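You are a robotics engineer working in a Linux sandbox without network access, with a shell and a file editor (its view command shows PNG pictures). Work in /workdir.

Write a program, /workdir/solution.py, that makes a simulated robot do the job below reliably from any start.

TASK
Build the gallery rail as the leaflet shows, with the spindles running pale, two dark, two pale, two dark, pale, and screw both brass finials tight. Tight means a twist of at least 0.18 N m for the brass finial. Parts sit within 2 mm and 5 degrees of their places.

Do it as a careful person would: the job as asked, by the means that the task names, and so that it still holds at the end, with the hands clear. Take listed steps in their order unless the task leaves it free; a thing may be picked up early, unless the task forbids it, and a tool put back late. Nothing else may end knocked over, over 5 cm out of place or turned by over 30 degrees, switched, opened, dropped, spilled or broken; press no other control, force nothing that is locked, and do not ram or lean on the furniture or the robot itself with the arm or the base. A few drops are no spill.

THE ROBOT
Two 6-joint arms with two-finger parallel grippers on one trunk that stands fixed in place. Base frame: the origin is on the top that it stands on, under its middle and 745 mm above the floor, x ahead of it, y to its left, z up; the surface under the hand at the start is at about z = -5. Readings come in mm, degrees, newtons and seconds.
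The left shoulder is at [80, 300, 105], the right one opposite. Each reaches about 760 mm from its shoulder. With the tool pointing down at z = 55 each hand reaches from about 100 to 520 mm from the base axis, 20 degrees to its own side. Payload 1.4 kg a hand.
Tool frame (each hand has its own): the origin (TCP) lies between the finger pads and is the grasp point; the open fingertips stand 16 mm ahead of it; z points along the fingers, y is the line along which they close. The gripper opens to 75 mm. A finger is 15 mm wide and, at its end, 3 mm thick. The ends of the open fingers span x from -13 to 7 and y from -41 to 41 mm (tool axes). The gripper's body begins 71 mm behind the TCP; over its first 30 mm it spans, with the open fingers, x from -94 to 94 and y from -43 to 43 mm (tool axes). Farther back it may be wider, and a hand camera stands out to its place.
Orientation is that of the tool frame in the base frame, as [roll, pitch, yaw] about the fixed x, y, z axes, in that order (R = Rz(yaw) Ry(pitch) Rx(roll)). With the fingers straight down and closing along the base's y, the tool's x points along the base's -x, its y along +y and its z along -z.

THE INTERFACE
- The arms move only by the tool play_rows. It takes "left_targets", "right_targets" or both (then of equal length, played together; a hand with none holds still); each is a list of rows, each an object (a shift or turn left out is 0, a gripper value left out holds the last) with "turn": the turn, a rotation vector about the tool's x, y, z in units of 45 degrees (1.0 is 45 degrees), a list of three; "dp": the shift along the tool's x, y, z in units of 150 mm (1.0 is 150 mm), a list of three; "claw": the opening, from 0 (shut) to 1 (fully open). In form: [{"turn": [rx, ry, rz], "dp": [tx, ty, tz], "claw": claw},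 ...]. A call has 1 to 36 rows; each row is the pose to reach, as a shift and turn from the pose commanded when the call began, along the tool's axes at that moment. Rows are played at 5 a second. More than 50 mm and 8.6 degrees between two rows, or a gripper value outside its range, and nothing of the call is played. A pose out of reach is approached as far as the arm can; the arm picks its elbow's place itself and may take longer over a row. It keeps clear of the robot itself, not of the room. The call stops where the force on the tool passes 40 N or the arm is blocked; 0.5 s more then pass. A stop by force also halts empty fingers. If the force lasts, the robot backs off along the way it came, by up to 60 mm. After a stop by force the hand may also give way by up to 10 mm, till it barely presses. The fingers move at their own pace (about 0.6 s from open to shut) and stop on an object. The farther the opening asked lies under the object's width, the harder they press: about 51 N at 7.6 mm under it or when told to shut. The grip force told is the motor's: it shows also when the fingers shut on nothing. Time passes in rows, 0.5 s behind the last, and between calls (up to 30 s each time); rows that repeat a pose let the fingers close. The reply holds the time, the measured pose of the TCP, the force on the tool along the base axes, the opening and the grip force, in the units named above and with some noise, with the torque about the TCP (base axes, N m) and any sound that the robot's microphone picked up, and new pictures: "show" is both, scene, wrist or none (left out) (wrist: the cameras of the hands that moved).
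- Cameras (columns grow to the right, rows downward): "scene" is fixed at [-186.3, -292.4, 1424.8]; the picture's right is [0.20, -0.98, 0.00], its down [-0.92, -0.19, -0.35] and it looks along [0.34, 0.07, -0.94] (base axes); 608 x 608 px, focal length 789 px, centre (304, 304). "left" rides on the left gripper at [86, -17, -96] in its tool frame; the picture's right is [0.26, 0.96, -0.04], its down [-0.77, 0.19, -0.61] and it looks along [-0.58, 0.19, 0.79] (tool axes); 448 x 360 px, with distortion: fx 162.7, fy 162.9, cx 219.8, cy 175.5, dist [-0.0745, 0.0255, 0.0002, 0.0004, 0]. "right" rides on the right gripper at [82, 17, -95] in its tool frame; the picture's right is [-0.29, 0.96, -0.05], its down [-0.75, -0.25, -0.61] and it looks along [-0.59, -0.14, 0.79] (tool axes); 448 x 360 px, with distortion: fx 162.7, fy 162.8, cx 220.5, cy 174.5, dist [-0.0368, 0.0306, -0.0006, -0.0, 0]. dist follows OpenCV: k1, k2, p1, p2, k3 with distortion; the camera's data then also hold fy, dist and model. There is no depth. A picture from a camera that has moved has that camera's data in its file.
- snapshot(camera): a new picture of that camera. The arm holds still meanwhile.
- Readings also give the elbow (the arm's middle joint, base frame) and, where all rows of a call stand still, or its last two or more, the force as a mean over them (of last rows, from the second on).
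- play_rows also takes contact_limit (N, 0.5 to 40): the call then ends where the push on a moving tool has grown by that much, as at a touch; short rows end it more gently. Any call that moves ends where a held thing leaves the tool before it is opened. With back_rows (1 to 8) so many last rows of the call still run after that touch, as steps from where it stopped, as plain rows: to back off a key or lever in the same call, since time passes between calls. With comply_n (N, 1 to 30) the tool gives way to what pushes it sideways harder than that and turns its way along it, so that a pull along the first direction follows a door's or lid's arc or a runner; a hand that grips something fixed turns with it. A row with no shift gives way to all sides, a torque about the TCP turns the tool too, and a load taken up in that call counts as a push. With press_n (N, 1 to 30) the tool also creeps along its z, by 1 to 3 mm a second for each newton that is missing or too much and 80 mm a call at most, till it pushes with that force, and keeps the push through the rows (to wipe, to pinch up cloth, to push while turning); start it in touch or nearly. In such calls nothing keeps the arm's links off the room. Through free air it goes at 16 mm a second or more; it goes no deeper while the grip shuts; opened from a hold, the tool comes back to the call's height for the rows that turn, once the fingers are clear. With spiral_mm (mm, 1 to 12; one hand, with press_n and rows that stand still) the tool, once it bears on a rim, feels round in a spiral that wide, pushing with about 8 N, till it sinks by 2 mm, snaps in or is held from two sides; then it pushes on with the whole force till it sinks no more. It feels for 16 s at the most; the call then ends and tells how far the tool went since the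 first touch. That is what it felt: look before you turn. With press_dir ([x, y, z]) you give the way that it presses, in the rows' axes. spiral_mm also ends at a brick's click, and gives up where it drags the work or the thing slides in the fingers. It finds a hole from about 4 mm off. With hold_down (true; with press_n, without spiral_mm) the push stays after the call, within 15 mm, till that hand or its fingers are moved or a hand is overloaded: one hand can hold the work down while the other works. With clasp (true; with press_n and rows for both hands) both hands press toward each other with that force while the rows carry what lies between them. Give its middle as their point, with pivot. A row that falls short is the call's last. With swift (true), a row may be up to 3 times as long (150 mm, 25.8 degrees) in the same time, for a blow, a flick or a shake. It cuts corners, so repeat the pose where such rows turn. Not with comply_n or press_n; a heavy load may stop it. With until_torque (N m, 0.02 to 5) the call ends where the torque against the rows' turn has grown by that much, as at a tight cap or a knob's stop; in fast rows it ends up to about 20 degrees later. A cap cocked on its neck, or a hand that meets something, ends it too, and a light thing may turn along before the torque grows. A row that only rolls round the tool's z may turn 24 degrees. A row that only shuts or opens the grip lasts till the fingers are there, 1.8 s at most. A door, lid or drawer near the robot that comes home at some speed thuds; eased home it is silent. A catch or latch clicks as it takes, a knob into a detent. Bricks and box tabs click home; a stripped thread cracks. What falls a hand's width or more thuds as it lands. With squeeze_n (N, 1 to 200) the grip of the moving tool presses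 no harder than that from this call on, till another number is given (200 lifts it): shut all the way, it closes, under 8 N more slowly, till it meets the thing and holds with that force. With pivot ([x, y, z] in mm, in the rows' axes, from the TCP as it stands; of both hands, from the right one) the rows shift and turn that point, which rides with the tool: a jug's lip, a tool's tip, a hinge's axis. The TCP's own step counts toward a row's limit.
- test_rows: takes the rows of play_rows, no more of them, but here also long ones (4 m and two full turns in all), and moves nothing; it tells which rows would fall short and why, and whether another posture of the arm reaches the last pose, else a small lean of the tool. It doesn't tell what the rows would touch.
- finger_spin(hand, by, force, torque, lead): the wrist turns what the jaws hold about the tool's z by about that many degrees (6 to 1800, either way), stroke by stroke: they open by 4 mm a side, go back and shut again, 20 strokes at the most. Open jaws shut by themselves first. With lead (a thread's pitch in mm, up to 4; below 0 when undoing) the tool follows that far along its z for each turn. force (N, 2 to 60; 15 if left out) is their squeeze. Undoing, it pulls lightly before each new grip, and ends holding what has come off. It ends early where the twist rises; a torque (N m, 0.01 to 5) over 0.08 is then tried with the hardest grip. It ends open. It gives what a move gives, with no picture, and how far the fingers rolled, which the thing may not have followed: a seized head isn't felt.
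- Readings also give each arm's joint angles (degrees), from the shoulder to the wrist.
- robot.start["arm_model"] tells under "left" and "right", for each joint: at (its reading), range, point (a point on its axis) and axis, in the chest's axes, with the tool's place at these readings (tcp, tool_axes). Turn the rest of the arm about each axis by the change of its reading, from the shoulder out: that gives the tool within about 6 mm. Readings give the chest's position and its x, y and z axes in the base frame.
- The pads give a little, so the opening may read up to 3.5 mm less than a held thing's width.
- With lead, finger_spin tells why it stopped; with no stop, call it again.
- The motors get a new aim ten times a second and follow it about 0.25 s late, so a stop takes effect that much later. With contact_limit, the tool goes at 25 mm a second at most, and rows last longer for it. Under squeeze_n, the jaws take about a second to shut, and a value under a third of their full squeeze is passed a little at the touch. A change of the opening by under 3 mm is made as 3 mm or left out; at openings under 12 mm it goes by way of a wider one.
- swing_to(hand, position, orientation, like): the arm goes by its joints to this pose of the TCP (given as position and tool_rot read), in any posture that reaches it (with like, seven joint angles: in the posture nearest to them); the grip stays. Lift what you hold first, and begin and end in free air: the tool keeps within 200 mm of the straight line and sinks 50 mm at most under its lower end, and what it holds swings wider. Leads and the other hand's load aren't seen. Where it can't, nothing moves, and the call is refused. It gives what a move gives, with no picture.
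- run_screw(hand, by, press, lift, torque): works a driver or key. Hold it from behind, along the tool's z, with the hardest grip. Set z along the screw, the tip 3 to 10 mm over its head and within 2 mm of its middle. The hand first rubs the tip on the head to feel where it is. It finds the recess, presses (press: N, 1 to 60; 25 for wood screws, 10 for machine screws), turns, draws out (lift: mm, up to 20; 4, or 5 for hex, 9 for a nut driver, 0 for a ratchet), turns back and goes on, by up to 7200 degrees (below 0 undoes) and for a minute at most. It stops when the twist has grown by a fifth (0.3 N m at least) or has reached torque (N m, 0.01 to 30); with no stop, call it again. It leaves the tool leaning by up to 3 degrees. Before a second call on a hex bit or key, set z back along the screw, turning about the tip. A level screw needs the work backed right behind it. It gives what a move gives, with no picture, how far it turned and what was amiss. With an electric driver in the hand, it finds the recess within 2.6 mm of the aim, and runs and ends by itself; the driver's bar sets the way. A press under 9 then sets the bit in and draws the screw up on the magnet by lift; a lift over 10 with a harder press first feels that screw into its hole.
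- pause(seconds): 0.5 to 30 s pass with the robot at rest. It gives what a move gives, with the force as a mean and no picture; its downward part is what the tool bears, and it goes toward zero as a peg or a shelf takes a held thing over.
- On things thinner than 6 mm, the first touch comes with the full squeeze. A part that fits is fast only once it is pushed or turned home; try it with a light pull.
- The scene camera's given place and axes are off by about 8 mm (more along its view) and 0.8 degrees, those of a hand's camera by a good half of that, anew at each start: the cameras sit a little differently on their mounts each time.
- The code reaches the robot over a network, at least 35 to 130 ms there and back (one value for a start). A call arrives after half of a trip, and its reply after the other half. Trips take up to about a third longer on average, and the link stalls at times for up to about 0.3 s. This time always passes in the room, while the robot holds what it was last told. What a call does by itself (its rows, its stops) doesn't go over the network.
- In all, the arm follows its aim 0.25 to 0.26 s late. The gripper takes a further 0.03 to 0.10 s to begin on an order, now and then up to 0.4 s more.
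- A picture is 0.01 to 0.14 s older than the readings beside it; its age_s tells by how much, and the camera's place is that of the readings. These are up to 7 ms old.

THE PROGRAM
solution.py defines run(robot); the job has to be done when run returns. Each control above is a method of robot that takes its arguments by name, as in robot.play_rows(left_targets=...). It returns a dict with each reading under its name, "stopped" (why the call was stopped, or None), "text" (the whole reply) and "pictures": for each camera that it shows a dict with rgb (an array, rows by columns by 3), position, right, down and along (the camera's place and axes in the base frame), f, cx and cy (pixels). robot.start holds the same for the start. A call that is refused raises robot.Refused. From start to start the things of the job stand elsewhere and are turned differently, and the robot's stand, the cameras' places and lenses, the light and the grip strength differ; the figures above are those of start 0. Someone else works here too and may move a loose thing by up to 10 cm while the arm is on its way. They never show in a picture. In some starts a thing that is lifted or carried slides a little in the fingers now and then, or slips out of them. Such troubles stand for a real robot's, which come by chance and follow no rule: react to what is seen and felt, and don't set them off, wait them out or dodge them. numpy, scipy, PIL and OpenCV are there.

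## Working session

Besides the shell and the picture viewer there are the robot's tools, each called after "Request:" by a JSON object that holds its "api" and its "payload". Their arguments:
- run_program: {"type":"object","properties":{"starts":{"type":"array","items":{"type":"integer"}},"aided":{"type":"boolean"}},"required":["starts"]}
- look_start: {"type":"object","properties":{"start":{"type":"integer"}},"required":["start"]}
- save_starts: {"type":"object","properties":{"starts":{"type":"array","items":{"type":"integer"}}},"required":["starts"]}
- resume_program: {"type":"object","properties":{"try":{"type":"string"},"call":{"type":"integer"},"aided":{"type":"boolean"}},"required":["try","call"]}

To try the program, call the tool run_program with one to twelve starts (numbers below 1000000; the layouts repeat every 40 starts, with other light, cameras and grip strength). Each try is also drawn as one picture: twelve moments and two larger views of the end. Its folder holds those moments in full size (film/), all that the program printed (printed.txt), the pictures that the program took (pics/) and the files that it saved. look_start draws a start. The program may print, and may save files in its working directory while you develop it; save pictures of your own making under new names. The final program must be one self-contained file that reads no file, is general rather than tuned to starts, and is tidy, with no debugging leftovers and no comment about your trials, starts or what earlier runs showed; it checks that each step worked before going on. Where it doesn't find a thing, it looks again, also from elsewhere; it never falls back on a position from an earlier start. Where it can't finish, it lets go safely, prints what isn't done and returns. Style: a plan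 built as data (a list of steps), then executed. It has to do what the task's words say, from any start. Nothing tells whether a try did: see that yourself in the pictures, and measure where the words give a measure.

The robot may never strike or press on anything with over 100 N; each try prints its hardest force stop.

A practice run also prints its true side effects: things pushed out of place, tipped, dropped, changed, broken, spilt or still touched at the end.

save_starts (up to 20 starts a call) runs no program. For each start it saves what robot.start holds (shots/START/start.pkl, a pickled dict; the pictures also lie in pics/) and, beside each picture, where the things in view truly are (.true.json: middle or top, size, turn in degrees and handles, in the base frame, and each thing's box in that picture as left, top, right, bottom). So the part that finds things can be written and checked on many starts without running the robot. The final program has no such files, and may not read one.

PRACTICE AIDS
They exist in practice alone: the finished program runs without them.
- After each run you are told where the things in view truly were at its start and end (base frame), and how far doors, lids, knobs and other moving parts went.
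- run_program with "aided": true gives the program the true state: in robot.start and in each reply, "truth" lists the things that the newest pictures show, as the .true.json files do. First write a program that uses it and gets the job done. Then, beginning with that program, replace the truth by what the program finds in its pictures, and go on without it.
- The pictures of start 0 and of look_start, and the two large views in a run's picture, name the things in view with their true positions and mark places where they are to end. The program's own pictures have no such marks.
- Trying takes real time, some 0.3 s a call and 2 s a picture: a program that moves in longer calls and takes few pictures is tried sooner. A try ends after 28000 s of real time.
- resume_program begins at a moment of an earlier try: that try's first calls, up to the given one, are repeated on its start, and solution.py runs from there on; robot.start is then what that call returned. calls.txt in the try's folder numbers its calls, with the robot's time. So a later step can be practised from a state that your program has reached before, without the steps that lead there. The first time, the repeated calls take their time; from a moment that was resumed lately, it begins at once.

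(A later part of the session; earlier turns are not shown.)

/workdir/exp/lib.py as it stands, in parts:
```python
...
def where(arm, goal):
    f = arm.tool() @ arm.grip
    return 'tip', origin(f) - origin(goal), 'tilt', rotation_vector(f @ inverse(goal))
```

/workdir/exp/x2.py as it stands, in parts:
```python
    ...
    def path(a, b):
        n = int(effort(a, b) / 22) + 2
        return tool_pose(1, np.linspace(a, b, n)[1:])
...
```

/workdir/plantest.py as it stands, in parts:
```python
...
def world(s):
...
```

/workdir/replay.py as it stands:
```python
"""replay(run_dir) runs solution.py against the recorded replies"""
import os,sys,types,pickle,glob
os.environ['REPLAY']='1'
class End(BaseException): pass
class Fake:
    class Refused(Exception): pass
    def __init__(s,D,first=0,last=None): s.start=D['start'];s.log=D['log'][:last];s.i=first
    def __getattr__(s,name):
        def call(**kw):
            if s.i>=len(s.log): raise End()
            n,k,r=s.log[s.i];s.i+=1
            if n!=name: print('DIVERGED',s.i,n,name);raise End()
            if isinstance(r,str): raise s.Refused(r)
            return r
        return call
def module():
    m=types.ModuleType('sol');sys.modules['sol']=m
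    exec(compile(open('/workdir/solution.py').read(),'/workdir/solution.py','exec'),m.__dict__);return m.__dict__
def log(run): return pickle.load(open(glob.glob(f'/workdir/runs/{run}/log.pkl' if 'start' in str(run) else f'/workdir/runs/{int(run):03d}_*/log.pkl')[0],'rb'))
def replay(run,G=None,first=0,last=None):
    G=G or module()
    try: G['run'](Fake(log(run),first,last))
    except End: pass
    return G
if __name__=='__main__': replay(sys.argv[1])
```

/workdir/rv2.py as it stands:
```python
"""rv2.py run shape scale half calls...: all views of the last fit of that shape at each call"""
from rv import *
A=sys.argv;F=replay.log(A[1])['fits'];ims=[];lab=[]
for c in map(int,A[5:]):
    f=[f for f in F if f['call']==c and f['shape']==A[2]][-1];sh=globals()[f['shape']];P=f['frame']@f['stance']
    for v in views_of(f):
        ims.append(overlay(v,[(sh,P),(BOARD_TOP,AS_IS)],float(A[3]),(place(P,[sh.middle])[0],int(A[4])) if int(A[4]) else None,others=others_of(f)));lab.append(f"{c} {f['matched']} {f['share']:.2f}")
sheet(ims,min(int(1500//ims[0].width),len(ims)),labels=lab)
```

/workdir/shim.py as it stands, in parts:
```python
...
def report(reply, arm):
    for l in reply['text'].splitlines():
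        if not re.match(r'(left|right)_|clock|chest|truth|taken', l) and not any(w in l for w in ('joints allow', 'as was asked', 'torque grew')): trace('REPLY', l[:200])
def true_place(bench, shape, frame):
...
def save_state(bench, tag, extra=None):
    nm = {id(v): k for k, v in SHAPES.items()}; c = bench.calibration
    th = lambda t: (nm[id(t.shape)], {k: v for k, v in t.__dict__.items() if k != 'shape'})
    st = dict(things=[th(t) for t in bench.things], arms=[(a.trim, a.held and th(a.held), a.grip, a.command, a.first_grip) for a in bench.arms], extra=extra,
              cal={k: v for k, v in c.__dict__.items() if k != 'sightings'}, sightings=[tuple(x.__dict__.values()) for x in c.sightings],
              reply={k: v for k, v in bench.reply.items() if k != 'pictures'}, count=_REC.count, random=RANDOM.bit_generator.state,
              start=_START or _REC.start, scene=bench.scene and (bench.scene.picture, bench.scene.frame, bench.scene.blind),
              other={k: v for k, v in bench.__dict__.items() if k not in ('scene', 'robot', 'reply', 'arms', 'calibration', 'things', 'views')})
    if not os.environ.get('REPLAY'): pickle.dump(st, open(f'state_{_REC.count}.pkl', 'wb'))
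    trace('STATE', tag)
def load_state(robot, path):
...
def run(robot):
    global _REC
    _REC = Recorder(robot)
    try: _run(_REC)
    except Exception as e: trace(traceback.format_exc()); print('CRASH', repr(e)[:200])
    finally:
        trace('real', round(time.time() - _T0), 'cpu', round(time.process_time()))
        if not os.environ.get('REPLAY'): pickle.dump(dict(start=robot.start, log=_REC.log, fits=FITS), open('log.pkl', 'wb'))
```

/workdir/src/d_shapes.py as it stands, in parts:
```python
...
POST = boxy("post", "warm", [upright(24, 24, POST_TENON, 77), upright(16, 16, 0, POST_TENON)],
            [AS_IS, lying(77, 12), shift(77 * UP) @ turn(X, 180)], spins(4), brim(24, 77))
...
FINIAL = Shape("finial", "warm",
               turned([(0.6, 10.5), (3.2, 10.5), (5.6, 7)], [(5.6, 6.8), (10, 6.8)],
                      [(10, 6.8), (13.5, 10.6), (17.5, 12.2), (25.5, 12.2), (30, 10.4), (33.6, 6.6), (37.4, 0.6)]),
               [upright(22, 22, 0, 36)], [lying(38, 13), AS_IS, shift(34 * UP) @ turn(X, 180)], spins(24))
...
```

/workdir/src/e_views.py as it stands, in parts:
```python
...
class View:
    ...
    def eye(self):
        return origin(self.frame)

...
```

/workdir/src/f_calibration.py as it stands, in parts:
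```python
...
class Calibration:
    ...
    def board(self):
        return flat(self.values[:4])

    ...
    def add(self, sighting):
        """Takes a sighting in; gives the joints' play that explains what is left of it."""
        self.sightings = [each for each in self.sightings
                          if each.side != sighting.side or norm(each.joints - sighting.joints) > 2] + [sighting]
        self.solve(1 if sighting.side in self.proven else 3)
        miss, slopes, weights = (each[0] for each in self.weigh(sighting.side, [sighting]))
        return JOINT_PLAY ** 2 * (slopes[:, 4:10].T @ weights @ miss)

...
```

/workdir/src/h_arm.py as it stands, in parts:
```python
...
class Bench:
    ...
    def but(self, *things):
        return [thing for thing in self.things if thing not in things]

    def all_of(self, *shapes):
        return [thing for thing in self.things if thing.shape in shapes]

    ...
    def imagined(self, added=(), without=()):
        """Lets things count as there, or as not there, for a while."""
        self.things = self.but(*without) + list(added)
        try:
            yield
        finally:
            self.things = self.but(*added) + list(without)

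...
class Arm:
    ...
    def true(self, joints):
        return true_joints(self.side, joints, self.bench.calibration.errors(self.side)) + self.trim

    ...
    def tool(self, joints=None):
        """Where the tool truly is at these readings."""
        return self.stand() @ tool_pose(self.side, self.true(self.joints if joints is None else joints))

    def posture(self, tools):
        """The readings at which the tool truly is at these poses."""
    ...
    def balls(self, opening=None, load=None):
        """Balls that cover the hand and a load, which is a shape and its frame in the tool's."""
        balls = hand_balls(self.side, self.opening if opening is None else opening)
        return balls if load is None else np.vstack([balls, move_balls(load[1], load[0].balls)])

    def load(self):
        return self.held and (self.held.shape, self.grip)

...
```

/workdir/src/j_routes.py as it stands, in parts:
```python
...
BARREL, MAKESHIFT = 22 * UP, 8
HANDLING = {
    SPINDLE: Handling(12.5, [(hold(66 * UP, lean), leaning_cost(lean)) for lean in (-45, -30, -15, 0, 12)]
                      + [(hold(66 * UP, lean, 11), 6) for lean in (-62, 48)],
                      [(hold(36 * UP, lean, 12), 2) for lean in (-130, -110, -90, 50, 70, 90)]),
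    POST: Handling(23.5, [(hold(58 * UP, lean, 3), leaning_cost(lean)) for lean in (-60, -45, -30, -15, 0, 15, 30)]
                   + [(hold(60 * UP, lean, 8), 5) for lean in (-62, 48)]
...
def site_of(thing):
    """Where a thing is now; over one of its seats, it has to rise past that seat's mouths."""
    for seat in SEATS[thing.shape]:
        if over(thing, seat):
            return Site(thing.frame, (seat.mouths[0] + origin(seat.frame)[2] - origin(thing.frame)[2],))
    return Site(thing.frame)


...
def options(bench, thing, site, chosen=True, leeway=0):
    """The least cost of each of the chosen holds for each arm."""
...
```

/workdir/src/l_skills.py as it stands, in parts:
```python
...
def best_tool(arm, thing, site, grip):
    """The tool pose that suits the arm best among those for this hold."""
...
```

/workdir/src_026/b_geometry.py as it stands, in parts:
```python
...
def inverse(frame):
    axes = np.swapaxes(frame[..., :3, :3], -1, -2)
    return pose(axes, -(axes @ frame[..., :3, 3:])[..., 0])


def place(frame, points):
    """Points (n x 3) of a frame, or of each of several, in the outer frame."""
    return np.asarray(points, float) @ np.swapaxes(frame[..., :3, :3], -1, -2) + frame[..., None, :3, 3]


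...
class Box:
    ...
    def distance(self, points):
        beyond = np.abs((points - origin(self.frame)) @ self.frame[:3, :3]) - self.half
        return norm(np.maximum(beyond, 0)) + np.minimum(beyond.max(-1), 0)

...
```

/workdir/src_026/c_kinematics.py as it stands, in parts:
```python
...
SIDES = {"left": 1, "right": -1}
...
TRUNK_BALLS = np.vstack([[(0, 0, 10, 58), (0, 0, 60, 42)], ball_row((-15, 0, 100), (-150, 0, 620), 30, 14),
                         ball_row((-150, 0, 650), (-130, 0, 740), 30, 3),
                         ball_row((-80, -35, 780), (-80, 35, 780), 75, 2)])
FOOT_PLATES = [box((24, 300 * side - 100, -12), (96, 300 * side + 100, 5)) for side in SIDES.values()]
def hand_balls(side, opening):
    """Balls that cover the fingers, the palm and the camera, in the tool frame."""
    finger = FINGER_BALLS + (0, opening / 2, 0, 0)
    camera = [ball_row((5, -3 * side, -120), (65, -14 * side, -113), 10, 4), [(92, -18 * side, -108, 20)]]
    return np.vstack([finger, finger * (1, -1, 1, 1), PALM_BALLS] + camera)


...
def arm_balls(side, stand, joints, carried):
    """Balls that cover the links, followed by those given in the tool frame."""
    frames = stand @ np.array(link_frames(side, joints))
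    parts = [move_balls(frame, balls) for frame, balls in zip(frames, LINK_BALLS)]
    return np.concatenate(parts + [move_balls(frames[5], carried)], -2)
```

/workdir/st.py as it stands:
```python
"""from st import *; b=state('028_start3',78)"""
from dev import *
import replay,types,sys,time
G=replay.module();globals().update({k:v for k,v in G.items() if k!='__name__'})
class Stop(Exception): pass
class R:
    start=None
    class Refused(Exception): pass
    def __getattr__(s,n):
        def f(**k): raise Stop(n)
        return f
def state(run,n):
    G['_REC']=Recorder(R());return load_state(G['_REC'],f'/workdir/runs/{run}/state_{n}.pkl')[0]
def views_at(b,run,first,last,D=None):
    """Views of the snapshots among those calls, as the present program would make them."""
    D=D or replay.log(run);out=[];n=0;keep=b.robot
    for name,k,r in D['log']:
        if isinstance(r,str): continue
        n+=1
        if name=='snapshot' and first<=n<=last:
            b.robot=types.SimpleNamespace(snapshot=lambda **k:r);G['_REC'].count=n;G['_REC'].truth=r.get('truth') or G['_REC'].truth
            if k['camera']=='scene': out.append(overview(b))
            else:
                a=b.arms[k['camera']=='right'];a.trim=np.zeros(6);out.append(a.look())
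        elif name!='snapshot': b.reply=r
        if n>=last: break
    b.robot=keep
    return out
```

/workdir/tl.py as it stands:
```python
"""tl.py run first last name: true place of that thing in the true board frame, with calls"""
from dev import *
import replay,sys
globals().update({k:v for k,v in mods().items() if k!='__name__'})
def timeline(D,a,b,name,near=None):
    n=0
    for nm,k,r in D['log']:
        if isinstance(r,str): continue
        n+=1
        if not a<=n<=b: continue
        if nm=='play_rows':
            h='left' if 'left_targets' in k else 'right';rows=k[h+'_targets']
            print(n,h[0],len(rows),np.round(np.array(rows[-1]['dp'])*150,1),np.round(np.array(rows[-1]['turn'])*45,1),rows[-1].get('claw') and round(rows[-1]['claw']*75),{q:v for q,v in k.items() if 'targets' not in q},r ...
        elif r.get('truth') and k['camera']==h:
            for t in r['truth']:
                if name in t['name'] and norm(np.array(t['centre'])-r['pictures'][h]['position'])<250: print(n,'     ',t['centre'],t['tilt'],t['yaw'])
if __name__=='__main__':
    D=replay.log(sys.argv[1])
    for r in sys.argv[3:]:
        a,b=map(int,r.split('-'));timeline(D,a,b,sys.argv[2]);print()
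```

```bash
cd /workdir; ./sm 034; for s in 5 8 29 11; do echo "-- $s"; ls runs/034_start$s | head -12 | tr '\n' ' '; tail -3 runs/034_start$s/printed.txt; tail -2 runs/034_start$s/trace.txt | cut -c1-150; tail -1 runs/034_start$s/calls.txt | cut -c1-200; done; dmesg 2>/dev/null | tail -5; cat /sys/fs/cgroup/memory.events 2>/dev/null; cat /sys/fs/cgroup/memory.peak 2>/dev/null; grep -h "real" runs/034_*/trace.txt
```

```text
== 034_start0 calls 565 pecks 13 routes 14: The gallery rail is built and both finials are tight.
415 REPLY stopped in row 5 (right hand): the force on the tool passed its limit at 46 N (t
425  the finial does not show where it was
== 034_start1 calls 869 pecks 18 routes 17: The gallery rail is built and both finials are tight.
76  the hand met something on its way to the finial
108  the hand met something on its way to the post
224  the left arm does not reach that far
== 034_start11 calls 202 pecks 4 routes 3: 
== 034_start16 calls 586 pecks 13 routes 14: The gallery rail is built and both finials are tight.
== 034_start2 calls 489 pecks 12 routes 13: Not done: put the right finial on its rod; screw the left finial tight
80  the fingers did not close squarely on the finial
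96  the fingers did not close squarely on the finial
114  the hand met something on its way to the finial
130  the fingers did not close squarely on the finial
487  no arm can bring the finial to its place
487  no arm can bring the finial to its place
487  no arm can bring the finial to its place
487  no arm can bring the finial to its place
487  no arm can bring the finial to its place
487  no arm can bring the finial to its place
487  no arm can bring the finial to its place
== 034_start20 calls 611 pecks 13 routes 15: The gallery rail is built and both finials are tight.
472  the finial does not show where it was
== 034_start21 calls 653 pecks 15 routes 17: The gallery rail is built and both finials are tight.
435  the finial slipped out of the fingers
487  the hand met something on its way to the finial
498  the finial does not show where it was
510  the finial does not show where it was
== 034_start29 calls 70 pecks 0 routes 0: 
== 034_start37 calls 497 pecks 11 routes 18: Not done: lay the top rail on; put the left finial on its rod; put the
398  the rail slipped out of the fingers
411  the rail does not show where it was
431  the hand met something on its way to the rail
444  the rail does not show where it was
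464  the hand met something on its way to the rail
483  the hand met something on its way to the rail
496  the rail does not show where it was
== 034_start38 calls 597 pecks 13 routes 15: The gallery rail is built and both finials are tight.
== 034_start5 calls 447 pecks 12 routes 12: 
== 034_start8 calls 365 pecks 11 routes 11: 
-- 5
calls.txt film film.png pics printed.txt solution.py state_157.pkl state_193.pkl state_221.pkl state_245.pkl state_267.pkl state_294.pkl [440 882s] sight finial 57 0.83 [ 0.   -0.18  0.34 -0.14  0.07 -0.63]
[443 887s] gripped 24.8 [-0.08 -0.23  0.16 -2.02 -0.25 -0.58] T[-1.8  0.9 -1.5]90
447 899.6 s play_rows
-- 8
calls.txt film film.png pics printed.txt solution.py state_115.pkl state_156.pkl state_177.pkl state_201.pkl state_226.pkl state_259.pkl [359 690s] sight rail 208 0.93 [ 0.02 -0.02  0.   -0.05 -0.13 -0.18]
[362 695s] gripped 25.4 [ 0.3  -0.12  0.1  -0.3  -0.17 -1.15] T[  1.6 -12.5   1.8]0
365 698.7 s play_rows
-- 29
calls.txt film film.png pics printed.txt solution.py state_61.pkl trace.txt [70 140s]    ? spindle block 1 0 1.69 [[69, 1.0], [89, 1.0]] 1.24 1.41
[70 140s] found spindle block [430.35 302.1    9.83] 1.0 T[ -2.1 -11.8   1.2]0
70 139.8 s snapshot
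-- 11
calls.txt film film.png pics printed.txt solution.py state_119.pkl state_167.pkl state_42.pkl state_68.pkl state_73.pkl trace.txt [201 441s] in hand [1] 1 1.0 [-0.02  0.04  0.04 -0.64 -0.27 -0.39] T[ 0.7  4.9 -1.3]1
[201 441s] PECK 1 -0.66 [0.1, -0.1, 1.8]
202 442.3 s play_rows
[565 1332s] real 2023 cpu 142
[869 1705s] real 2605 cpu 197
[586 1379s] real 2151 cpu 157
[489 1050s] real 1820 cpu 213
[611 1477s] real 2269 cpu 172
[653 1514s] real 2270 cpu 181
[497 1005s] real 1699 cpu 149
[597 1443s] real 2191 cpu 155
```

```bash
cd /workdir && sed -i "s/trace('real', round(time.time() - _T0), 'cpu', round(time.process_time()))/trace('real', round(time.time() - _T0), 'cpu', round(time.process_time()), 'MB', __import__('resource').getrusage(0).ru_maxrss \/\/ 1024)/; s/    trace('STATE', tag)/    trace('STATE', tag, __import__('resource').getrusage(0).ru_maxrss \/\/ 1024)/" shim.py && sed -i "s/^    n=0$/    n=0;h='right'/" tl.py && ./tr 034_start37 388 445 "" 170; python tl.py 034_start37 "top rail" 392-412 424-432
```

```text
389 paleness [0.38 -0.75 -0.6 0.4 0.4 -0.5 -0.5 0.7]
389 seated? spindle 45 0.62 0.63 -0.6 0.0 T[1.2 8.2 -1.1]0
389 seated? spindle 64 0.91 0.91 -1.3 0.0 T[1.2 8.7 -1.1]0
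389 seated? spindle 72 0.94 0.94 -0.7 0.0 T[1.1 9.2 -1.1]0
389 seated? spindle 62 0.81 0.86 -1.6 0.0 T[1.1 9.7 -1.1]0
389 seated? spindle 80 0.88 0.88 -1.7 0.0 T[1.6 11. -1.1]0
389 seated? spindle 87 1.0 1.0 -0.32 0.0 T[1.5 11.5 -1.1]0
389 seated? spindle 89 1.0 1.0 -0.32 0.0 T[1.5 12. -1.1]0
389 seated? spindle 52 0.6 0.64 -0.93 0.0 T[1.4 12.5 -1.1]0
389 STATE check the row
389 route rail 4.21 right 2 direct
391 sight rail 97 1.0 [-0.13 -0.25 -0.5 0.1 4.1 0.4]
393 sight rail 213 1.0 [-0.24 -0.19 0.0 0.0 -0.3 -0.9]
396 gripped 25.5 [0.28 0.03 0.3 0.3 -0.3 0.3] T[2.5 10.4 -1.]0
398 REPLY stopped in row 4 (right hand): the held thing left the tool; the commanded pose is now the measured one
398 STATE TROUBLE the rail slipped out of the fingers
402 candidate rail 1.84 [449.12 -213.3 0.5]
408 found rail [441.7 -205.16 8.52] 1.0 T[6.5 9.3 3.5]90
408 hunted rail [-1.15 71.19 -110.5] T[6.5 9.3 3.5]90
408 route rail 4.76 right 3 direct
410 sight rail 32 0.24 [-0.12 0.1 0.2 -0.1 1.7 -2.4]
411 STATE TROUBLE the rail does not show where it was
415 candidate rail 1.94 [445.29 -207.7 0.5]
421 found rail [453.83 -213.9 8.52] 1.0 T[-7.2 3.4 3.5]90
421 hunted rail [13.73 5.92 0.] T[-7.2 3.4 3.5]90
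421 route rail 4.81 right 1 direct
423 sight rail 48 0.55 [0.04 0.0 0.4 0.0 -13.3 0.3]
425 sight rail 105 0.52 [0.09 -0.3 -0.1 -0.0 0.0 5.3]
431 STATE TROUBLE the hand met something on its way to the rail
435 candidate rail 1.93 [443.81 -206.8 0.5]
441 found rail [445.68 -206.03 8.5] 1.0 T[3.7 6.3 3.5]90
441 hunted rail [-10.59 -16.28 -5.7] T[3.7 6.3 3.5]90
441 route rail 5.75 right 2 direct
443 sight rail 31 0.28 [0.02 -0.0 0.8 0.0 -0.8 0.4]
444 STATE TROUBLE the rail does not show where it was
392 r 3 [ 2.7  1.4 28.5] [ 0.3 -0.2  0.7] None {'contact_limit': 10} [457.0, -199.4, 45.3] 36.1 
393       [454.0, -204.0, 7.0] 0 -53.0
394 r 3 [ 0.5 -1.9 24.1] [ 0.4 -0.2  0. ] None {'contact_limit': 10} [456.8, -199.9, 21.3] 36.1 
395 r 1 [ 0.2 -0.6  0.8] [ 0.2 -0.   0. ] None {} [455.4, -200.3, 18.6] 36.1 
396 r 3 [0. 0. 0.] [0. 0. 0.] 0.0 {} [455.4, -200.1, 18.1] 25.5 
397 r 3 [ -0.7   0.8 -27.7] [0.2 0.  0.2] None {} [454.2, -201.2, 37.6] 25.5 
398 r 5 [  12.2 -114.  -106.7] [-0.5  0.1  5.5] None {} [394.1, -238.6, 129.7] 0.0 stopped in row
399 r 16 [ 16.  -6. -95.] [  25.7  -30.  -114. ] 75 {} [374.7, -227.3, 221.7] 74.6 
401 r 28 [103.9 -62.6  83.2] [  46.2  -54.7 -134.3] 75 {} [387.9, -371.0, 195.3] 74.6 
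403 r 3 [-51.  -82.4  25.3] [-17.    0.6 -13.5] 75 {} [309.3, -317.3, 168.8] 74.6 
405 r 6 [ 84.  -73.4  66.1] [ 20.3 -12.3 -36.4] 75 {} [348.3, -191.4, 153.2] 74.6 
407 r 25 [-156.2  185.1  -73.4] [ 12.7  32.7 173.4] 75 {} [498.9, -387.0, 200.5] 74.6 
409 r 21 [-104.1  141.3  144.9] [  7.   52.7 139.4] 40 {} [461.6, -209.8, 67.8] 40.7 
410       [453.0, -206.0, 12.0] 90 -56.0
411 r 1 [ 1.4 -1.9  0.4] [0.2 0.1 0.1] None {} [457.7, -210.1, 65.3] 40.7 
412 r 12 [104.4 -48.9 -73.6] [ -4.8 -12.6 -83.3] 75 {} [369.4, -157.6, 156.6] 74.6 

424 r 4 [ 3.4 13.4 28.3] [-0.1 -0.2 -0.6] None {'contact_limit': 10} [473.3, -195.4, 44.5] 49.5 
425       [453.0, -206.0, 12.0] 90 -56.0
426 r 2 [-1.3  0.2 17.7] [0.2 0.1 0.1] None {'contact_limit': 10} [473.9, -196.8, 43.4] 49.7 
427 r 2 [-1.1  0.8  5.7] [ 0.1 -0.1  0. ] None {} [474.1, -197.3, 42.9] 49.7 
428 r 2 [-0.8  0.9  5.5] [ 0.1 -0.1  0.1] None {} [474.3, -197.4, 42.3] 49.7 
429 r 4 [ -0.5  -1.  -16.8] [-0.4  0.4 -0.6] None {} [474.1, -197.1, 44.0] 49.7 
430 r 3 [0. 0. 0.] [0. 0. 0.] 49 {} [474.0, -197.0, 43.7] 49.7 
431 r 4 [ -0.6   2.2 -51. ] [-0.1  0.2 -0.2] None {} [470.8, -189.9, 76.6] 49.5 
432 r 11 [ 95.3 -48.2 -81.6] [ -9.3  -5.  -75.3] 75 {} [374.2, -122.3, 137.0] 74.6 
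```

```bash
cd /workdir && python rv2.py 034_start37 RAIL 1.1 0 404 406 409 426 && echo ok
```

```text
Traceback (most recent call last):
  File "/workdir/rv2.py", line 5, in <module>
    f=[f for f in F if f['call']==c and f['shape']==A[2]][-1];sh=globals()[f['shape']];P=f['frame']@f['stance']
      ~~~~~~~~~~~~~~~~~~~~~~~~~~~~~~~~~~~~~~~~~~~~~~~~~~~^^^^
IndexError: list index out of range
```

```bash
cd /workdir && ./tr 034_start0 405 440 "" 150 | grep -v steadied; python tl.py 034_start0 "top rail" 410-419; ./tr 034_start20 466 486 "" 150| grep -v steadied
```

```text
405 in hand [1] 28 0.93 [-0.03 -0.3 0.1 -0.2 0.0 -2.5] T[0.7 -6.2 -3.9]1
405 aim [0.63 0.89 -0.9] [-0.1 -0.4 -0.1]
408 in hand [1] 30 1.0 [-0.03 -0.32 0.1 -0.2 0.1 -2.6] T[0.7 -6.1 -3.9]1
408 aim [0.63 0.81 -0.9] [-0.1 -0.4 -0.1]
411 in hand [1] 30 0.97 [-0.03 -0.3 0.0 -0.2 0.0 -2.4] T[1.2 -5.9 -4.3]1
411 aim [0.03 0.64 -1.5] [0.0 -0.1 -0.0]
415 REPLY stops so far: 1, the hardest at 46 N
415 REPLY stopped in row 5 (right hand): the force on the tool passed its limit at 46 N (the readings are from after the stop); the commanded pose is 
417 in hand [1] 21 0.84 [-0.03 -0.6 0.0 0.2 1.2 -2.2] T[0.3 -5.8 -3.9]0
417 PECK 0 -3.89 [-0.2, -2.7, 3.2]
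418 REPLY stops so far: 1, the hardest at 46 N
419 REPLY stops so far: 1, the hardest at 46 N
421 seated? finial 67 0.76 0.77 1.1 1.1 T[0.1 -6.1 -2.8]0
421 STATE put the left finial on its rod
421 route finial 3.27 right 5 direct
422 REPLY stops so far: 1, the hardest at 46 N
423 REPLY stops so far: 1, the hardest at 46 N
424 sight finial 0 0.0 [0. 0. 0. 0. 0. 0.]
425 REPLY stops so far: 1, the hardest at 46 N
425 STATE TROUBLE the finial does not show where it was
426 REPLY stops so far: 1, the hardest at 46 N
428 REPLY stops so far: 1, the hardest at 46 N
429 candidate finial 2.0 [444.2 -488.58 -4.2]
430 REPLY stops so far: 1, the hardest at 46 N
432 REPLY stops so far: 1, the hardest at 46 N
433 found finial [443.36 -493.36 8.7] 0.0 T[-1.7 -3.2 -0.8]90
433 hunted finial [-32.2 -55.24 0.] T[-1.7 -3.2 -0.8]90
433 route finial 5.0 right 6 direct
434 REPLY stops so far: 1, the hardest at 46 N
435 sight finial 36 0.88 [0.01 -0.4 -0.9 -2.2 -1.3 -0.6]
436 REPLY stops so far: 1, the hardest at 46 N
437 sight finial 73 0.9 [-0.02 -0.56 -0.2 -1.3 1.4 -0.3]
438 REPLY stops so far: 1, the hardest at 46 N
439 REPLY stops so far: 1, the hardest at 46 N
439 gripped 24.5 [0.01 -0.16 0.0 -0.1 -0.0 0.3] T[1.4 -5.5 0.2]90
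440 REPLY stops so far: 1, the hardest at 46 N
410       [246.0, -205.0, 91.0] 0 97.0
412 r 8 [13.9  0.1  4.3] [0. 0. 0.] None {'contact_limit': 9} [228.5, -31.0, 127.7] 24.8 stopped in row
413 r 8 [5.2 1.  1.5] [17.3  0.4  5. ] None {} [226.8, -30.6, 126.9] 24.8 
414 r 2 [-4.4  0.7 -1.4] [-0.6 -0.9 -0.1] None {} [227.0, -30.8, 127.0] 24.8 
415 r 5 [-26.9  -0.6  -8. ] [ 0.1 -0.  -0. ] None {} [228.0, -31.0, 127.7] 24.8 stopped in row
416       [246.0, -205.0, 91.0] 0 97.0
418 r 3 [0. 0. 0.] [0. 0. 0.] 38 {} [227.9, -30.9, 127.9] 37.8 
419 r 4 [  0.5   0.2 -50. ] [-0.1  0.   0.2] None {} [208.6, -73.4, 145.7] 37.8 

468 seated? finial 82 0.8 0.81 -0.1 0.85 T[-4. -5.7 -2.6]0
468 STATE put the left finial on its rod
468 route finial 3.4 right 1 direct
471 sight finial 0 0.0 [0. 0. 0. 0. 0. 0.]
472 STATE TROUBLE the finial does not show where it was
476 candidate finial 2.0 [431.62 -257.12 -3.3]
480 found finial [429.32 -255.46 9.5] 0.0 T[-4.5 0.5 -0.6]90
480 hunted finial [-93.31 -12.48 -0.] T[-4.5 0.5 -0.6]90
480 route finial 3.8 right 6 direct
482 sight finial 48 0.98 [0.01 0.4 0.0 -0.1 0.3 0.3]
484 sight finial 97 0.97 [-0.04 -0.2 -0.2 -0.5 -0.3 -0.6]
486 gripped 24.6 [-0.37 -0.28 0.1 -1.5 0.6 -1.5] T[-4.4 1.4 -0.4]90
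```

```bash
cd /workdir && ./tr 034_start21 428 530 "route|sight|grip|TROUBLE|found|hunted|impro|REPLY" 150; echo; ./tr 034_start2 70 150 "route|sight|grip|TROUBLE|found|hunted|impro|REPLY" 150
```

```text
428 sight finial 52 0.98 [-0.02 -0.0 -1.1 1.9 -1.1 -0.3]
430 sight finial 109 0.97 [0.02 -0.0 0.1 0.2 -0.0 -0.8]
433 gripped 24.9 [0.17 -0.03 -0.0 -0.1 0.1 -1.4] T[4.3 -4.9 1.1]90
435 REPLY stopped in row 5 (right hand): the held thing left the tool; the commanded pose is now the measured one
435 STATE TROUBLE the finial slipped out of the fingers
443 found finial [200.03 -21.91 9.1] 0.0 T[4. -4.3 -0.2]90
443 hunted finial [29.83 9.74 -37.4] T[4. -4.3 -0.2]90
443 route finial 4.81 right 1 direct
445 sight finial 51 0.93 [-0.03 -0.3 -1.4 -1. 0.4 0.7]
447 sight finial 106 0.91 [0.01 -0.7 0.8 0.0 -0.0 1.1]
450 gripped 24.9 [-0.21 0.06 -0.1 -0.0 0.0 1.2] T[3.2 -5.2 -2.1]90
479 route finial 12.15 left 6 direct
482 sight finial 40 0.95 [-0.01 -0.1 -0.5 -1.8 1.7 0.1]
484 sight finial 80 0.95 [-0. -0.12 0.5 1.2 -0.1 -0.4]
485 REPLY left hand out of reach, approached as far as the arm can: row 1 (row 1: the arm would meet the robot's body; short by 4.0 mm and 0.0 degrees
487 STATE TROUBLE the hand met something on its way to the finial
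495 found finial [156.45 -225.24 9.2] 0.0 T[5.2 -11.6 -0.2]90
495 hunted finial [-1.02 1.12 0.2] T[5.2 -11.6 -0.2]90
495 route finial 17.6 left 6 direct
497 sight finial 0 0.0 [0. 0. 0. 0. 0. 0.]
498 STATE TROUBLE the finial does not show where it was
507 found finial [240.58 -177.54 9.1] 0.0 T[4.5 -9.9 -0.1]90
507 hunted finial [-63.42 72.9 -0.] T[4.5 -9.9 -0.1]90
507 route finial 3.06 right 5 direct
509 sight finial 26 0.62 [-0.02 -0.0 -2.5 -0.5 -0.3 -0.5]
510 STATE TROUBLE the finial does not show where it was
518 found finial [240.23 -177.69 9.1] 0.0 T[4.3 -9.6 -0.2]90
518 hunted finial [0.18 -0.27 0.] T[4.3 -9.6 -0.2]90
518 route finial 3.4 right 1 direct
520 sight finial 49 0.89 [-0.01 -0.2 0.4 0.8 -0.3 0.4]
522 sight finial 103 0.9 [-0.03 -0.62 0.1 -0.3 0.1 0.3]
526 gripped 24.9 [0.17 0.05 -0. -0.4 -0.8 0.2] T[3.9 -9.4 -1.]90

70 improvised finial right 0.5
72 sight finial 42 0.93 [-0.01 -0.1 -5.4 -0.6 -2.4 -0.7]
74 sight finial 80 0.98 [-0. 0.06 -0.6 -0.9 1.3 0.0]
78 gripped 0.0 [0.15 0.01 0.1 0.5 1.4 -1.1] T[-5.3 23. -0.4]90
80 STATE TROUBLE the fingers did not close squarely on the finial
88 found finial [670.94 -694.86 6.0] 0.0 T[-4.9 24.4 -2.1]90
88 hunted finial [47.74 -57.25 0.7] T[-4.9 24.4 -2.1]90
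88 improvised finial right -1.8
90 sight finial 39 0.93 [0.03 0.0 -2.7 -0.9 -2.0 -0.6]
92 sight finial 79 0.92 [-0.1 0.11 0.8 -0.8 0.6 0.1]
94 gripped 0.0 [-1.17 0.32 0.2 1.3 5.4 -2.8] T[-4.8 26. -0.6]90
96 STATE TROUBLE the fingers did not close squarely on the finial
104 found finial [677.14 -712.75 6.0] 0.0 T[-3.5 22.9 -2.1]90
104 hunted finial [16.15 -4.38 0.4] T[-3.5 22.9 -2.1]90
104 improvised finial right -1.9
106 sight finial 44 1.0 [-0.01 -0.27 -4.4 -2.1 -3.4 -0.1]
108 sight finial 81 0.99 [-0.04 -0.0 -0.5 0.2 0.2 -0.2]
114 STATE TROUBLE the hand met something on its way to the finial
122 found finial [675.83 -720.9 6.09] 0.0 T[-1.9 21.9 -2.1]90
122 hunted finial [4.52 -2.72 0.3] T[-1.9 21.9 -2.1]90
122 improvised finial right -2.41
124 sight finial 43 0.98 [0.01 -0.1 1.7 -1.6 -5.7 0.5]
126 sight finial 83 0.95 [0.03 -0.0 -1.9 -0.5 1.3 -0.3]
128 gripped 0.0 [-0.26 0.19 -0.1 0.3 2.0 -1.5] T[-2.9 26.9 -2.2]90
130 STATE TROUBLE the fingers did not close squarely on the finial
138 found finial [667.84 -768.31 6.0] 0.0 T[-2.9 22.8 -2.1]90
138 hunted finial [29.27 -32.37 -0.1] T[-2.9 22.8 -2.1]90
138 improvised finial right -3.62
138 route post 1.31 right 3 direct
140 sight post 69 0.99 [0.48 -0.2 0.6 0.9 2.2 -0.8]
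142 sight post 150 0.99 [0.28 0.0 -0.6 0.0 0.0 0.3]
146 gripped 23.2 [-0.06 -0.14 0.0 0.2 -0.1 0.1] T[-2.7 12.1 -1.2]0
```

```bash
cd /workdir && sed -i "s/'torque grew')/'torque grew', 'stops so far')/" shim.py && grep -h "would meet" runs/03*/trace.txt | cut -c1-200 | wc -l; grep "would meet" runs/03*/trace.txt | sed -E 's/out of reach, approached as far as the arm can//' | cut -c6-170 | head -30; cat > /tmp/a.py <<'EOF'
import sys;sys.path.insert(0,'/workdir')
from st import *
D=replay.log('034_start2');L=[x for x in D['log'] if not isinstance(x[2],str)]
for st_,n in ((80,77),(96,93),(130,127)):
    b=state('034_start2',st_);b.reply=L[n-1][2];a=b.arms[1];t=[t for t in b.all_of(FINIAL) if t.doubtful][0]
    F=inverse(a.tool())@t.frame
    print(n,place(F,[BARREL])[0],'axis',F[:3,2],'tool z',a.tool()[:3,2],'y',a.tool()[:3,1],a.joints,a.opening)
EOF
python /tmp/a.py
```

```text
10
031_start21/trace.txt:[383 562s] REPLY left hand : row 3 (row 3: the arm would meet the robot's body; short by 4.0 mm and 0.0 degrees)
032_start21/trace.txt:[441 640s] REPLY left hand : row 1 (row 1: the arm would meet the other arm; short by 4.0 mm and 2.0 degrees)
032_start21/trace.txt:[443 640s] REPLY left hand : row 1 (row 1: the arm would meet the other arm; short by 4.0 mm and 3.0 degrees)
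032_start21/trace.txt:[445 641s] REPLY left hand : row 1 (row 1: the arm would meet the other arm; short by 4.0 mm and 3.0 degrees)
032_start21/trace.txt:[447 642s] REPLY left hand : row 1 (row 1: the arm would meet the other arm; short by 4.0 mm and 3.0 degrees)
033_start1/trace.txt:[79 205s] REPLY left hand : row 3 (row 3: the arm would meet the robot's body; short by 3.0 mm and 0.0 degrees)
033_start32/trace.txt:[497 697s] REPLY right hand : row 2 (row 2: the arm would meet the robot's body; short by 8.0 mm and 0.0 degrees)
034_start1/trace.txt:[74 231s] REPLY right hand : row 1 (row 1: the arm would meet the robot's body; short by 6.0 mm and 2.0 degrees)
034_start1/trace.txt:[106 307s] REPLY left hand : row 3 (row 3: the arm would meet the robot's body; short by 6.0 mm and 0.0 degrees)
034_start21/trace.txt:[485 958s] REPLY left hand : row 1 (row 1: the arm would meet the robot's body; short by 4.0 mm and 0.0 degrees)
77 [-6.25 -8.67 15.25] axis [0.67 0.4  0.62] tool z [ 0.85 -0.1  -0.51] y [ 0.52 -0.01  0.86] [-21.72  61.63  60.36   0.58 117.02 102.64] 36.0
93 [-4.35 -7.38 15.93] axis [0.59 0.35 0.73] tool z [ 0.87  0.06 -0.5 ] y [ 0.5  -0.08  0.86] [-32.28  66.29  54.28  -3.07  99.26  99.62] 36.0
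127 [ 1.43 -7.29 14.67] axis [0.67 0.39 0.64] tool z [ 0.92 -0.12 -0.37] y [0.38 0.14 0.91] [-31.12  71.12  49.12  -9.83 111.87  85.41] 36.0
```

```bash
cd /workdir && cat > /tmp/a.py <<'EOF'
import sys;sys.path.insert(0,'/workdir')
from st import *
import glob,re
for run,n,h in (('033_start1',79,0),('033_start32',497,1),('034_start1',74,1),('034_start1',106,0),('034_start21',485,0)):
    D=replay.log(run);L=[x for x in D['log'] if not isinstance(x[2],str)]
    S=sorted(int(re.findall(r'state_(\d+)',f)[0]) for f in glob.glob(f'runs/{run}/state_*'))
    b=state(run,min(s for s in S if s>=n));b.reply=L[n-1][2];a=b.arms[h]
    for tag,stand,j in (('read',np.eye(4),a.joints),('true',b.calibration.board()@a.stand(),a.true(a.joints))):
        B=arm_balls(a.side,stand,j,a.balls())[3:]
        g=cdist(B[:,:3],TRUNK_BALLS[:,:3])-B[:,3:]-TRUNK_BALLS[:,3];i,k=np.unravel_index(g.argmin(),g.shape)
        big=np.where(B[:,3:]>8,g,999);i2,k2=np.unravel_index(big.argmin(),g.shape)
        pl=min((p.distance(B[2:,:3])-B[2:,3]).min() for p in FOOT_PLATES)
        O=np.vstack([arm_balls(s,np.eye(4),q.joints,q.balls())[:3] for s,q in ((a.side,a),(-a.side,a.other))]);og=(cdist(B[14:,:3],O[:,:3])-B[14:,3:]-O[:,3]);io=np.unravel_index(og.argmin(),og.shape)
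        print(run,n,tag,'trunk',g.min().round(),i,B[i].round(),k,'big',big.min().round(),'plates',pl.round(),'feet',og.min().round(),io,B[14+io[0]].round())
    del D,L
EOF
python /tmp/a.py; cat > /tmp/b.py <<'EOF'
import sys;sys.path.insert(0,'/workdir')
from plantest import *
for s in (2,31):
  b=world(s);t=max(b.all_of(FINIAL),key=lambda t:options(b,t,site_of(t)).min())
  for tag,wo in (('all',[]),('no posts',b.all_of(POST)),('only',b.but(t))):
    with b.imagined(without=wo):
        o=options(b,t,site_of(t));print(s,tag,o.min(),np.isfinite(o).sum())
        if np.isfinite(o.min()):
            i,k=np.unravel_index(o.argmin(),o.shape);T=best_tool(b.arms[i],t,site_of(t),HANDLING[FINIAL].holds[k]);print('  ',T[:3,2],T[:3,1],b.arms[i].posture(T))
EOF
python /tmp/b.py
```

```text
033_start1 79 read trunk 53.0 110 [ 51. -85. 119.  20.] 1 big 53.0 plates 55.0 feet 35.0 (np.int64(66), np.int64(5)) [ 110. -240.  140.    8.]
033_start1 79 true trunk 50.0 110 [ 63. -77. 112.  20.] 1 big 50.0 plates 44.0 feet 39.0 (np.int64(66), np.int64(5)) [ 118. -234.  125.    8.]
033_start32 497 read trunk 210.0 5 [  43. -268.  363.   55.] 8 big 210.0 plates 51.0 feet 33.0 (np.int64(72), np.int64(2)) [ 119. -385.   74.   11.]
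033_start32 497 true trunk 210.0 5 [  38. -270.  364.   55.] 8 big 210.0 plates 49.0 feet 36.0 (np.int64(77), np.int64(2)) [ 122. -398.   99.   15.]
034_start1 74 read trunk 150.0 5 [  41. -205.  342.   55.] 7 big 150.0 plates 45.0 feet 22.0 (np.int64(96), np.int64(2)) [  33. -394.   70.   20.]
034_start1 74 true trunk 149.0 5 [  37. -205.  342.   55.] 7 big 149.0 plates 40.0 feet 31.0 (np.int64(96), np.int64(2)) [  35. -403.   65.   20.]
034_start1 106 read trunk 47.0 110 [ 43. -81. 119.  20.] 1 big 47.0 plates 56.0 feet 39.0 (np.int64(66), np.int64(5)) [ 107. -234.  142.    8.]
034_start1 106 true trunk 43.0 110 [ 56. -74. 109.  20.] 1 big 43.0 plates 43.0 feet 42.0 (np.int64(71), np.int64(5)) [ 118. -241.  153.   11.]
034_start21 485 read trunk 108.0 7 [109.  10. 323.  40.] 6 big 108.0 plates 30.0 feet 37.0 (np.int64(33), np.int64(5)) [ 132. -252.  140.   11.]
034_start21 485 true trunk 112.0 10 [ 98.  95. 351.  55.] 7 big 112.0 plates 38.0 feet 44.0 (np.int64(71), np.int64(5)) [  88. -212.  112.   11.]
2 all inf 0
2 no posts inf 0
2 only inf 0
31 all inf 0
31 no posts inf 0
31 only 8.649567442073122 7
   [ 0.28  0.69 -0.67] [-0.93  0.38 -0.  ] [ -4.92  61.67  45.28  26.47  72.38 -16.53]
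```

```bash
cd /workdir && cat > /tmp/a.py <<'EOF'
import sys;sys.path.insert(0,'/workdir')
from st import *
import glob,re,os
out=[]
for d in sorted(glob.glob('runs/03[0-4]_*')):
    if not os.path.exists(d+'/log.pkl'): continue
    D=replay.log(d[5:]);n=0
    for nm,k,r in D['log']:
        if isinstance(r,str): continue
        n+=1
        if nm!='play_rows': continue
        h='left' if 'left_targets' in k else 'right';o='right' if h=='left' else 'left'
        out.append((d[5:],n,SIDES[h],np.delete(r[h+'_joint angles'],2),np.delete(r[o+'_joint angles'],2),r[h+'_gripper_width'],"robot's body" in r['text']))
    del D
pickle.dump(out,open('/tmp/post.pkl','wb'))
EOF
python /tmp/a.py; cat > /tmp/b.py <<'EOF'
import sys;sys.path.insert(0,'/workdir')
from st import *
rows=[]
for run,n,s,j,jo,w,bad in pickle.load(open('/tmp/post.pkl','rb')):
    H=hand_balls(s,w);B=arm_balls(s,np.eye(4),j,H)[14:]
    O=np.vstack([arm_balls(s,np.eye(4),j,H)[:3],arm_balls(-s,np.eye(4),jo,H)[:3],TRUNK_BALLS[:5]])
    g=cdist(B[:,:3],O[:,:3])-B[:,3:]-O[:,3];i,k=np.unravel_index(g.argmin(),g.shape)
    pl=min((p.distance(B[:,:3])-B[:,3]).min() for p in FOOT_PLATES)
    rows.append((g.min(),run,n,k,B[i].round(),(H[i-3] if i>2 else np.zeros(4)).round(),round(pl),bad))
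seen_=set()
for r in sorted(rows,key=lambda r:r[0]):
    key=(r[1],r[2]//15,r[7])
    if r[0]<48 and key not in seen_: seen_.add(key);print(round(r[0]),*r[1:])
EOF
python /tmp/b.py
```

```text
15 033_start5 78 5 [ 119. -272.  102.    4.] [-22. -27.  -7.   4.] 63 False
15 034_start1 525 2 [ 145. -287.  140.   15.] [ -4. -32. -85.  15.] 71 False
15 034_start1 519 2 [ 145. -288.  141.   15.] [ -4. -32. -85.  15.] 72 False
17 033_start17 462 5 [142. 270.  92.  20.] [  92.   18. -108.   20.] 78 False
17 034_start0 457 2 [ 105. -377.  136.   15.] [-83. -32. -85.  15.] 109 False
19 033_start32 389 2 [  98. -395.  116.   20.] [  92.   18. -108.   20.] 91 False
20 032_start21 9 5 [ 103. -245.  123.   11.] [-83. -23. -57.  11.] 34 False
22 034_start1 72 2 [  33. -394.   70.   20.] [  92.   18. -108.   20.] 45 False
22 034_start1 74 2 [  33. -394.   70.   20.] [  92.   18. -108.   20.] 45 True
22 034_start1 75 2 [  33. -394.   70.   20.] [  92.   18. -108.   20.] 45 False
22 032_start21 61 5 [  64. -203.  158.   40.] [0. 0. 0. 0.] 88 False
22 033_start32 374 2 [ 126. -383.  103.   20.] [  92.   18. -108.   20.] 83 False
22 031_start21 6 5 [  91. -237.  124.   11.] [-83. -36. -57.  11.] 24 True
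23 031_start21 7 5 [  92. -237.  124.   11.] [-83. -36. -57.  11.] 25 False
24 033_start32 166 2 [ 144. -357.  141.   20.] [  92.   18. -108.   20.] 124 False
24 033_start32 163 2 [ 143. -357.  141.   20.] [  92.   18. -108.   20.] 124 False
24 034_start20 123 8 [ 46. -24. 136.  20.] [  92.  -18. -108.   20.] 56 False
25 034_start1 166 5 [ 118. -252.  125.    8.] [-60. -30. -38.   8.] 48 False
25 033_start1 390 2 [ 155. -294.  145.   15.] [ -4. -32. -85.  15.] 96 False
26 033_start1 388 2 [ 155. -294.  146.   15.] [ -4. -32. -85.  15.] 96 False
26 034_start0 344 2 [ 147. -340.  156.   20.] [  92.   18. -108.   20.] 139 False
26 034_start0 346 2 [ 148. -341.  155.   20.] [  92.   18. -108.   20.] 139 False
27 034_start21 444 7 [ 70.  23. 101.  15.] [-83.  32. -85.  15.] 139 False
29 034_start21 433 7 [ 71. -46.  89.  18.] [-83.   0. -98.  18.] 104 False
30 030_start21 6 7 [ 71. -46.  89.  18.] [-83.   0. -98.  18.] 93 False
30 033_start32 73 2 [ 163. -282.   89.   11.] [ -4. -36. -57.  11.] 42 False
30 034_start38 158 2 [ 165. -271.  138.   20.] [  92.   18. -108.   20.] 130 False
31 034_start21 450 6 [91.  9. 58. 15.] [-83.  32. -85.  15.] 130 False
31 033_start32 75 2 [ 168. -278.   94.   15.] [ -4. -32. -85.  15.] 33 False
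31 033_start32 495 2 [ 118. -386.   80.   11.] [-63. -36. -57.  11.] 57 False
32 033_start32 511 2 [ 114. -392.   93.   11.] [-83. -36. -57.  11.] 73 False
33 034_start1 163 5 [ 115. -246.  141.    8.] [-60. -30. -38.   8.] 65 False
33 033_start32 497 2 [ 119. -385.   74.   11.] [-63. -36. -57.  11.] 52 True
33 034_start1 91 2 [ 105. -403.  118.   15.] [-83. -32. -85.  15.] 72 False
34 034_start1 504 2 [ 156. -298.  161.   15.] [ -4. -32. -85.  15.] 107 False
34 033_start16 80 10 [ 11.  54. 189.   8.] [ -2. -46. -38.   8.] 150 False
34 033_start17 349 2 [ 63. 403. 158.  20.] [  92.  -18. -108.   20.] 102 False
34 033_start16 72 10 [-26.  69. 192.   6.] [  0.  44. -26.   6.] 141 False
35 034_start2 337 6 [ 82. -14.  55.   2.] [ 5. 20. 14.  2.] 136 False
35 033_start1 79 5 [ 109. -240.  140.    8.] [-60. -32. -38.   8.] 55 True
35 033_start32 471 6 [102.  43.  31.  20.] [  92.  -18. -108.   20.] 113 False
35 033_start32 493 2 [ 114. -397.  105.   11.] [-63. -36. -57.  11.] 79 False
36 034_start16 426 5 [ 153. -268.  122.   15.] [-83.  32. -85.  15.] 89 False
36 033_start1 75 9 [ 41. -52. 156.  20.] [  92.  -18. -108.   20.] 95 False
36 034_start1 492 2 [ 156. -295.  165.   15.] [ -4. -32. -85.  15.] 115 False
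37 034_start21 485 5 [ 132. -252.  141.   11.] [-83.  35. -57.  11.] 30 True
37 034_start21 486 5 [ 132. -252.  141.   11.] [-83.  35. -57.  11.] 30 False
37 034_start0 122 2 [ 143. -377.  114.   11.] [ -4. -35. -57.  11.] 58 False
38 034_start1 108 9 [ 36. -60. 158.  20.] [  92.  -18. -108.   20.] 94 False
38 034_start1 471 2 [ 163. -269.  148.   15.] [ -4. -32. -85.  15.] 98 False
38 034_start1 603 7 [58. 74. 95. 20.] [  92.   18. -108.   20.] 135 False
38 034_start38 146 2 [ 165. -271.  158.   20.] [  92.   18. -108.   20.] 148 False
38 030_start21 36 2 [ 148. -218.   82.   20.] [  92.   18. -108.   20.] 73 False
39 034_start38 450 2 [ 141. -392.  100.   20.] [  92.   18. -108.   20.] 85 False
39 033_start17 115 2 [151. 338. 174.  20.] [  92.  -18. -108.   20.] 129 False
39 034_start1 106 5 [ 107. -234.  142.    8.] [-60. -32. -38.   8.] 56 True
39 033_start17 121 2 [152. 338. 173.  20.] [  92.  -18. -108.   20.] 128 False
40 034_start21 64 5 [ 100. -245.  154.    2.] [  5. -39.  14.   2.] 130 False
40 034_start0 119 2 [ 145. -372.  135.   11.] [ -4. -35. -57.  11.] 75 False
40 034_start20 118 10 [ 52. -20. 184.  20.] [  92.  -18. -108.   20.] 97 False
41 033_start1 363 2 [ 165. -270.  152.   15.] [ -4. -32. -85.  15.] 105 False
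41 033_start32 531 2 [ 177. -260.  123.   20.] [  92.   18. -108.   20.] 123 False
41 034_start38 343 5 [148. 267. 125.   6.] [-30.  25. -26.   6.] 83 False
42 032_start21 56 5 [  57. -183.  160.   40.] [0. 0. 0. 0.] 86 False
43 033_start1 359 2 [ 166. -269.  154.   15.] [ -4. -32. -85.  15.] 107 False
43 034_start20 440 7 [ 78. -60.  88.  18.] [-83.   0. -98.  18.] 56 False
43 034_start1 56 2 [ 145. -331.  177.   11.] [-83.  48. -57.  11.] 138 False
43 034_start21 56 10 [ 48.  -4. 221.  20.] [  92.  -18. -108.   20.] 209 False
43 034_start38 242 2 [155. 226. 144.  20.] [  92.  -18. -108.   20.] 131 False
44 034_start0 248 2 [ 135. -213.  158.   20.] [  92.   18. -108.   20.] 138 False
46 033_start32 542 2 [ 184. -261.   95.   20.] [  92.   18. -108.   20.] 106 False
46 033_start5 173 2 [ 124. -402.  151.   20.] [  92.   18. -108.   20.] 129 False
46 034_start38 220 2 [148. 214. 147.  20.] [  92.  -18. -108.   20.] 132 False
46 034_start0 149 2 [ 151. -380.  149.   20.] [  92.   18. -108.   20.] 134 False
46 034_start0 152 2 [ 151. -381.  149.   20.] [  92.   18. -108.   20.] 134 False
46 034_start20 493 2 [ 155. -219.  116.   15.] [-83.  32. -85.  15.] 111 False
47 033_start17 80 2 [ 185. -288.  141.   20.] [  92.   18. -108.   20.] 142 False
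47 034_start20 496 2 [ 156. -219.  107.   15.] [-83.  32. -85.  15.] 103 False
47 030_start21 25 2 [  82. -224.  234.   47.] [0. 0. 0. 0.] 64 False
48 033_start16 110 2 [ 20. 202. 160.   8.] [-60.  46. -38.   8.] 137 False
48 034_start16 50 10 [ 24.  72. 208.  20.] [  92.   18. -108.   20.] 187 False
```

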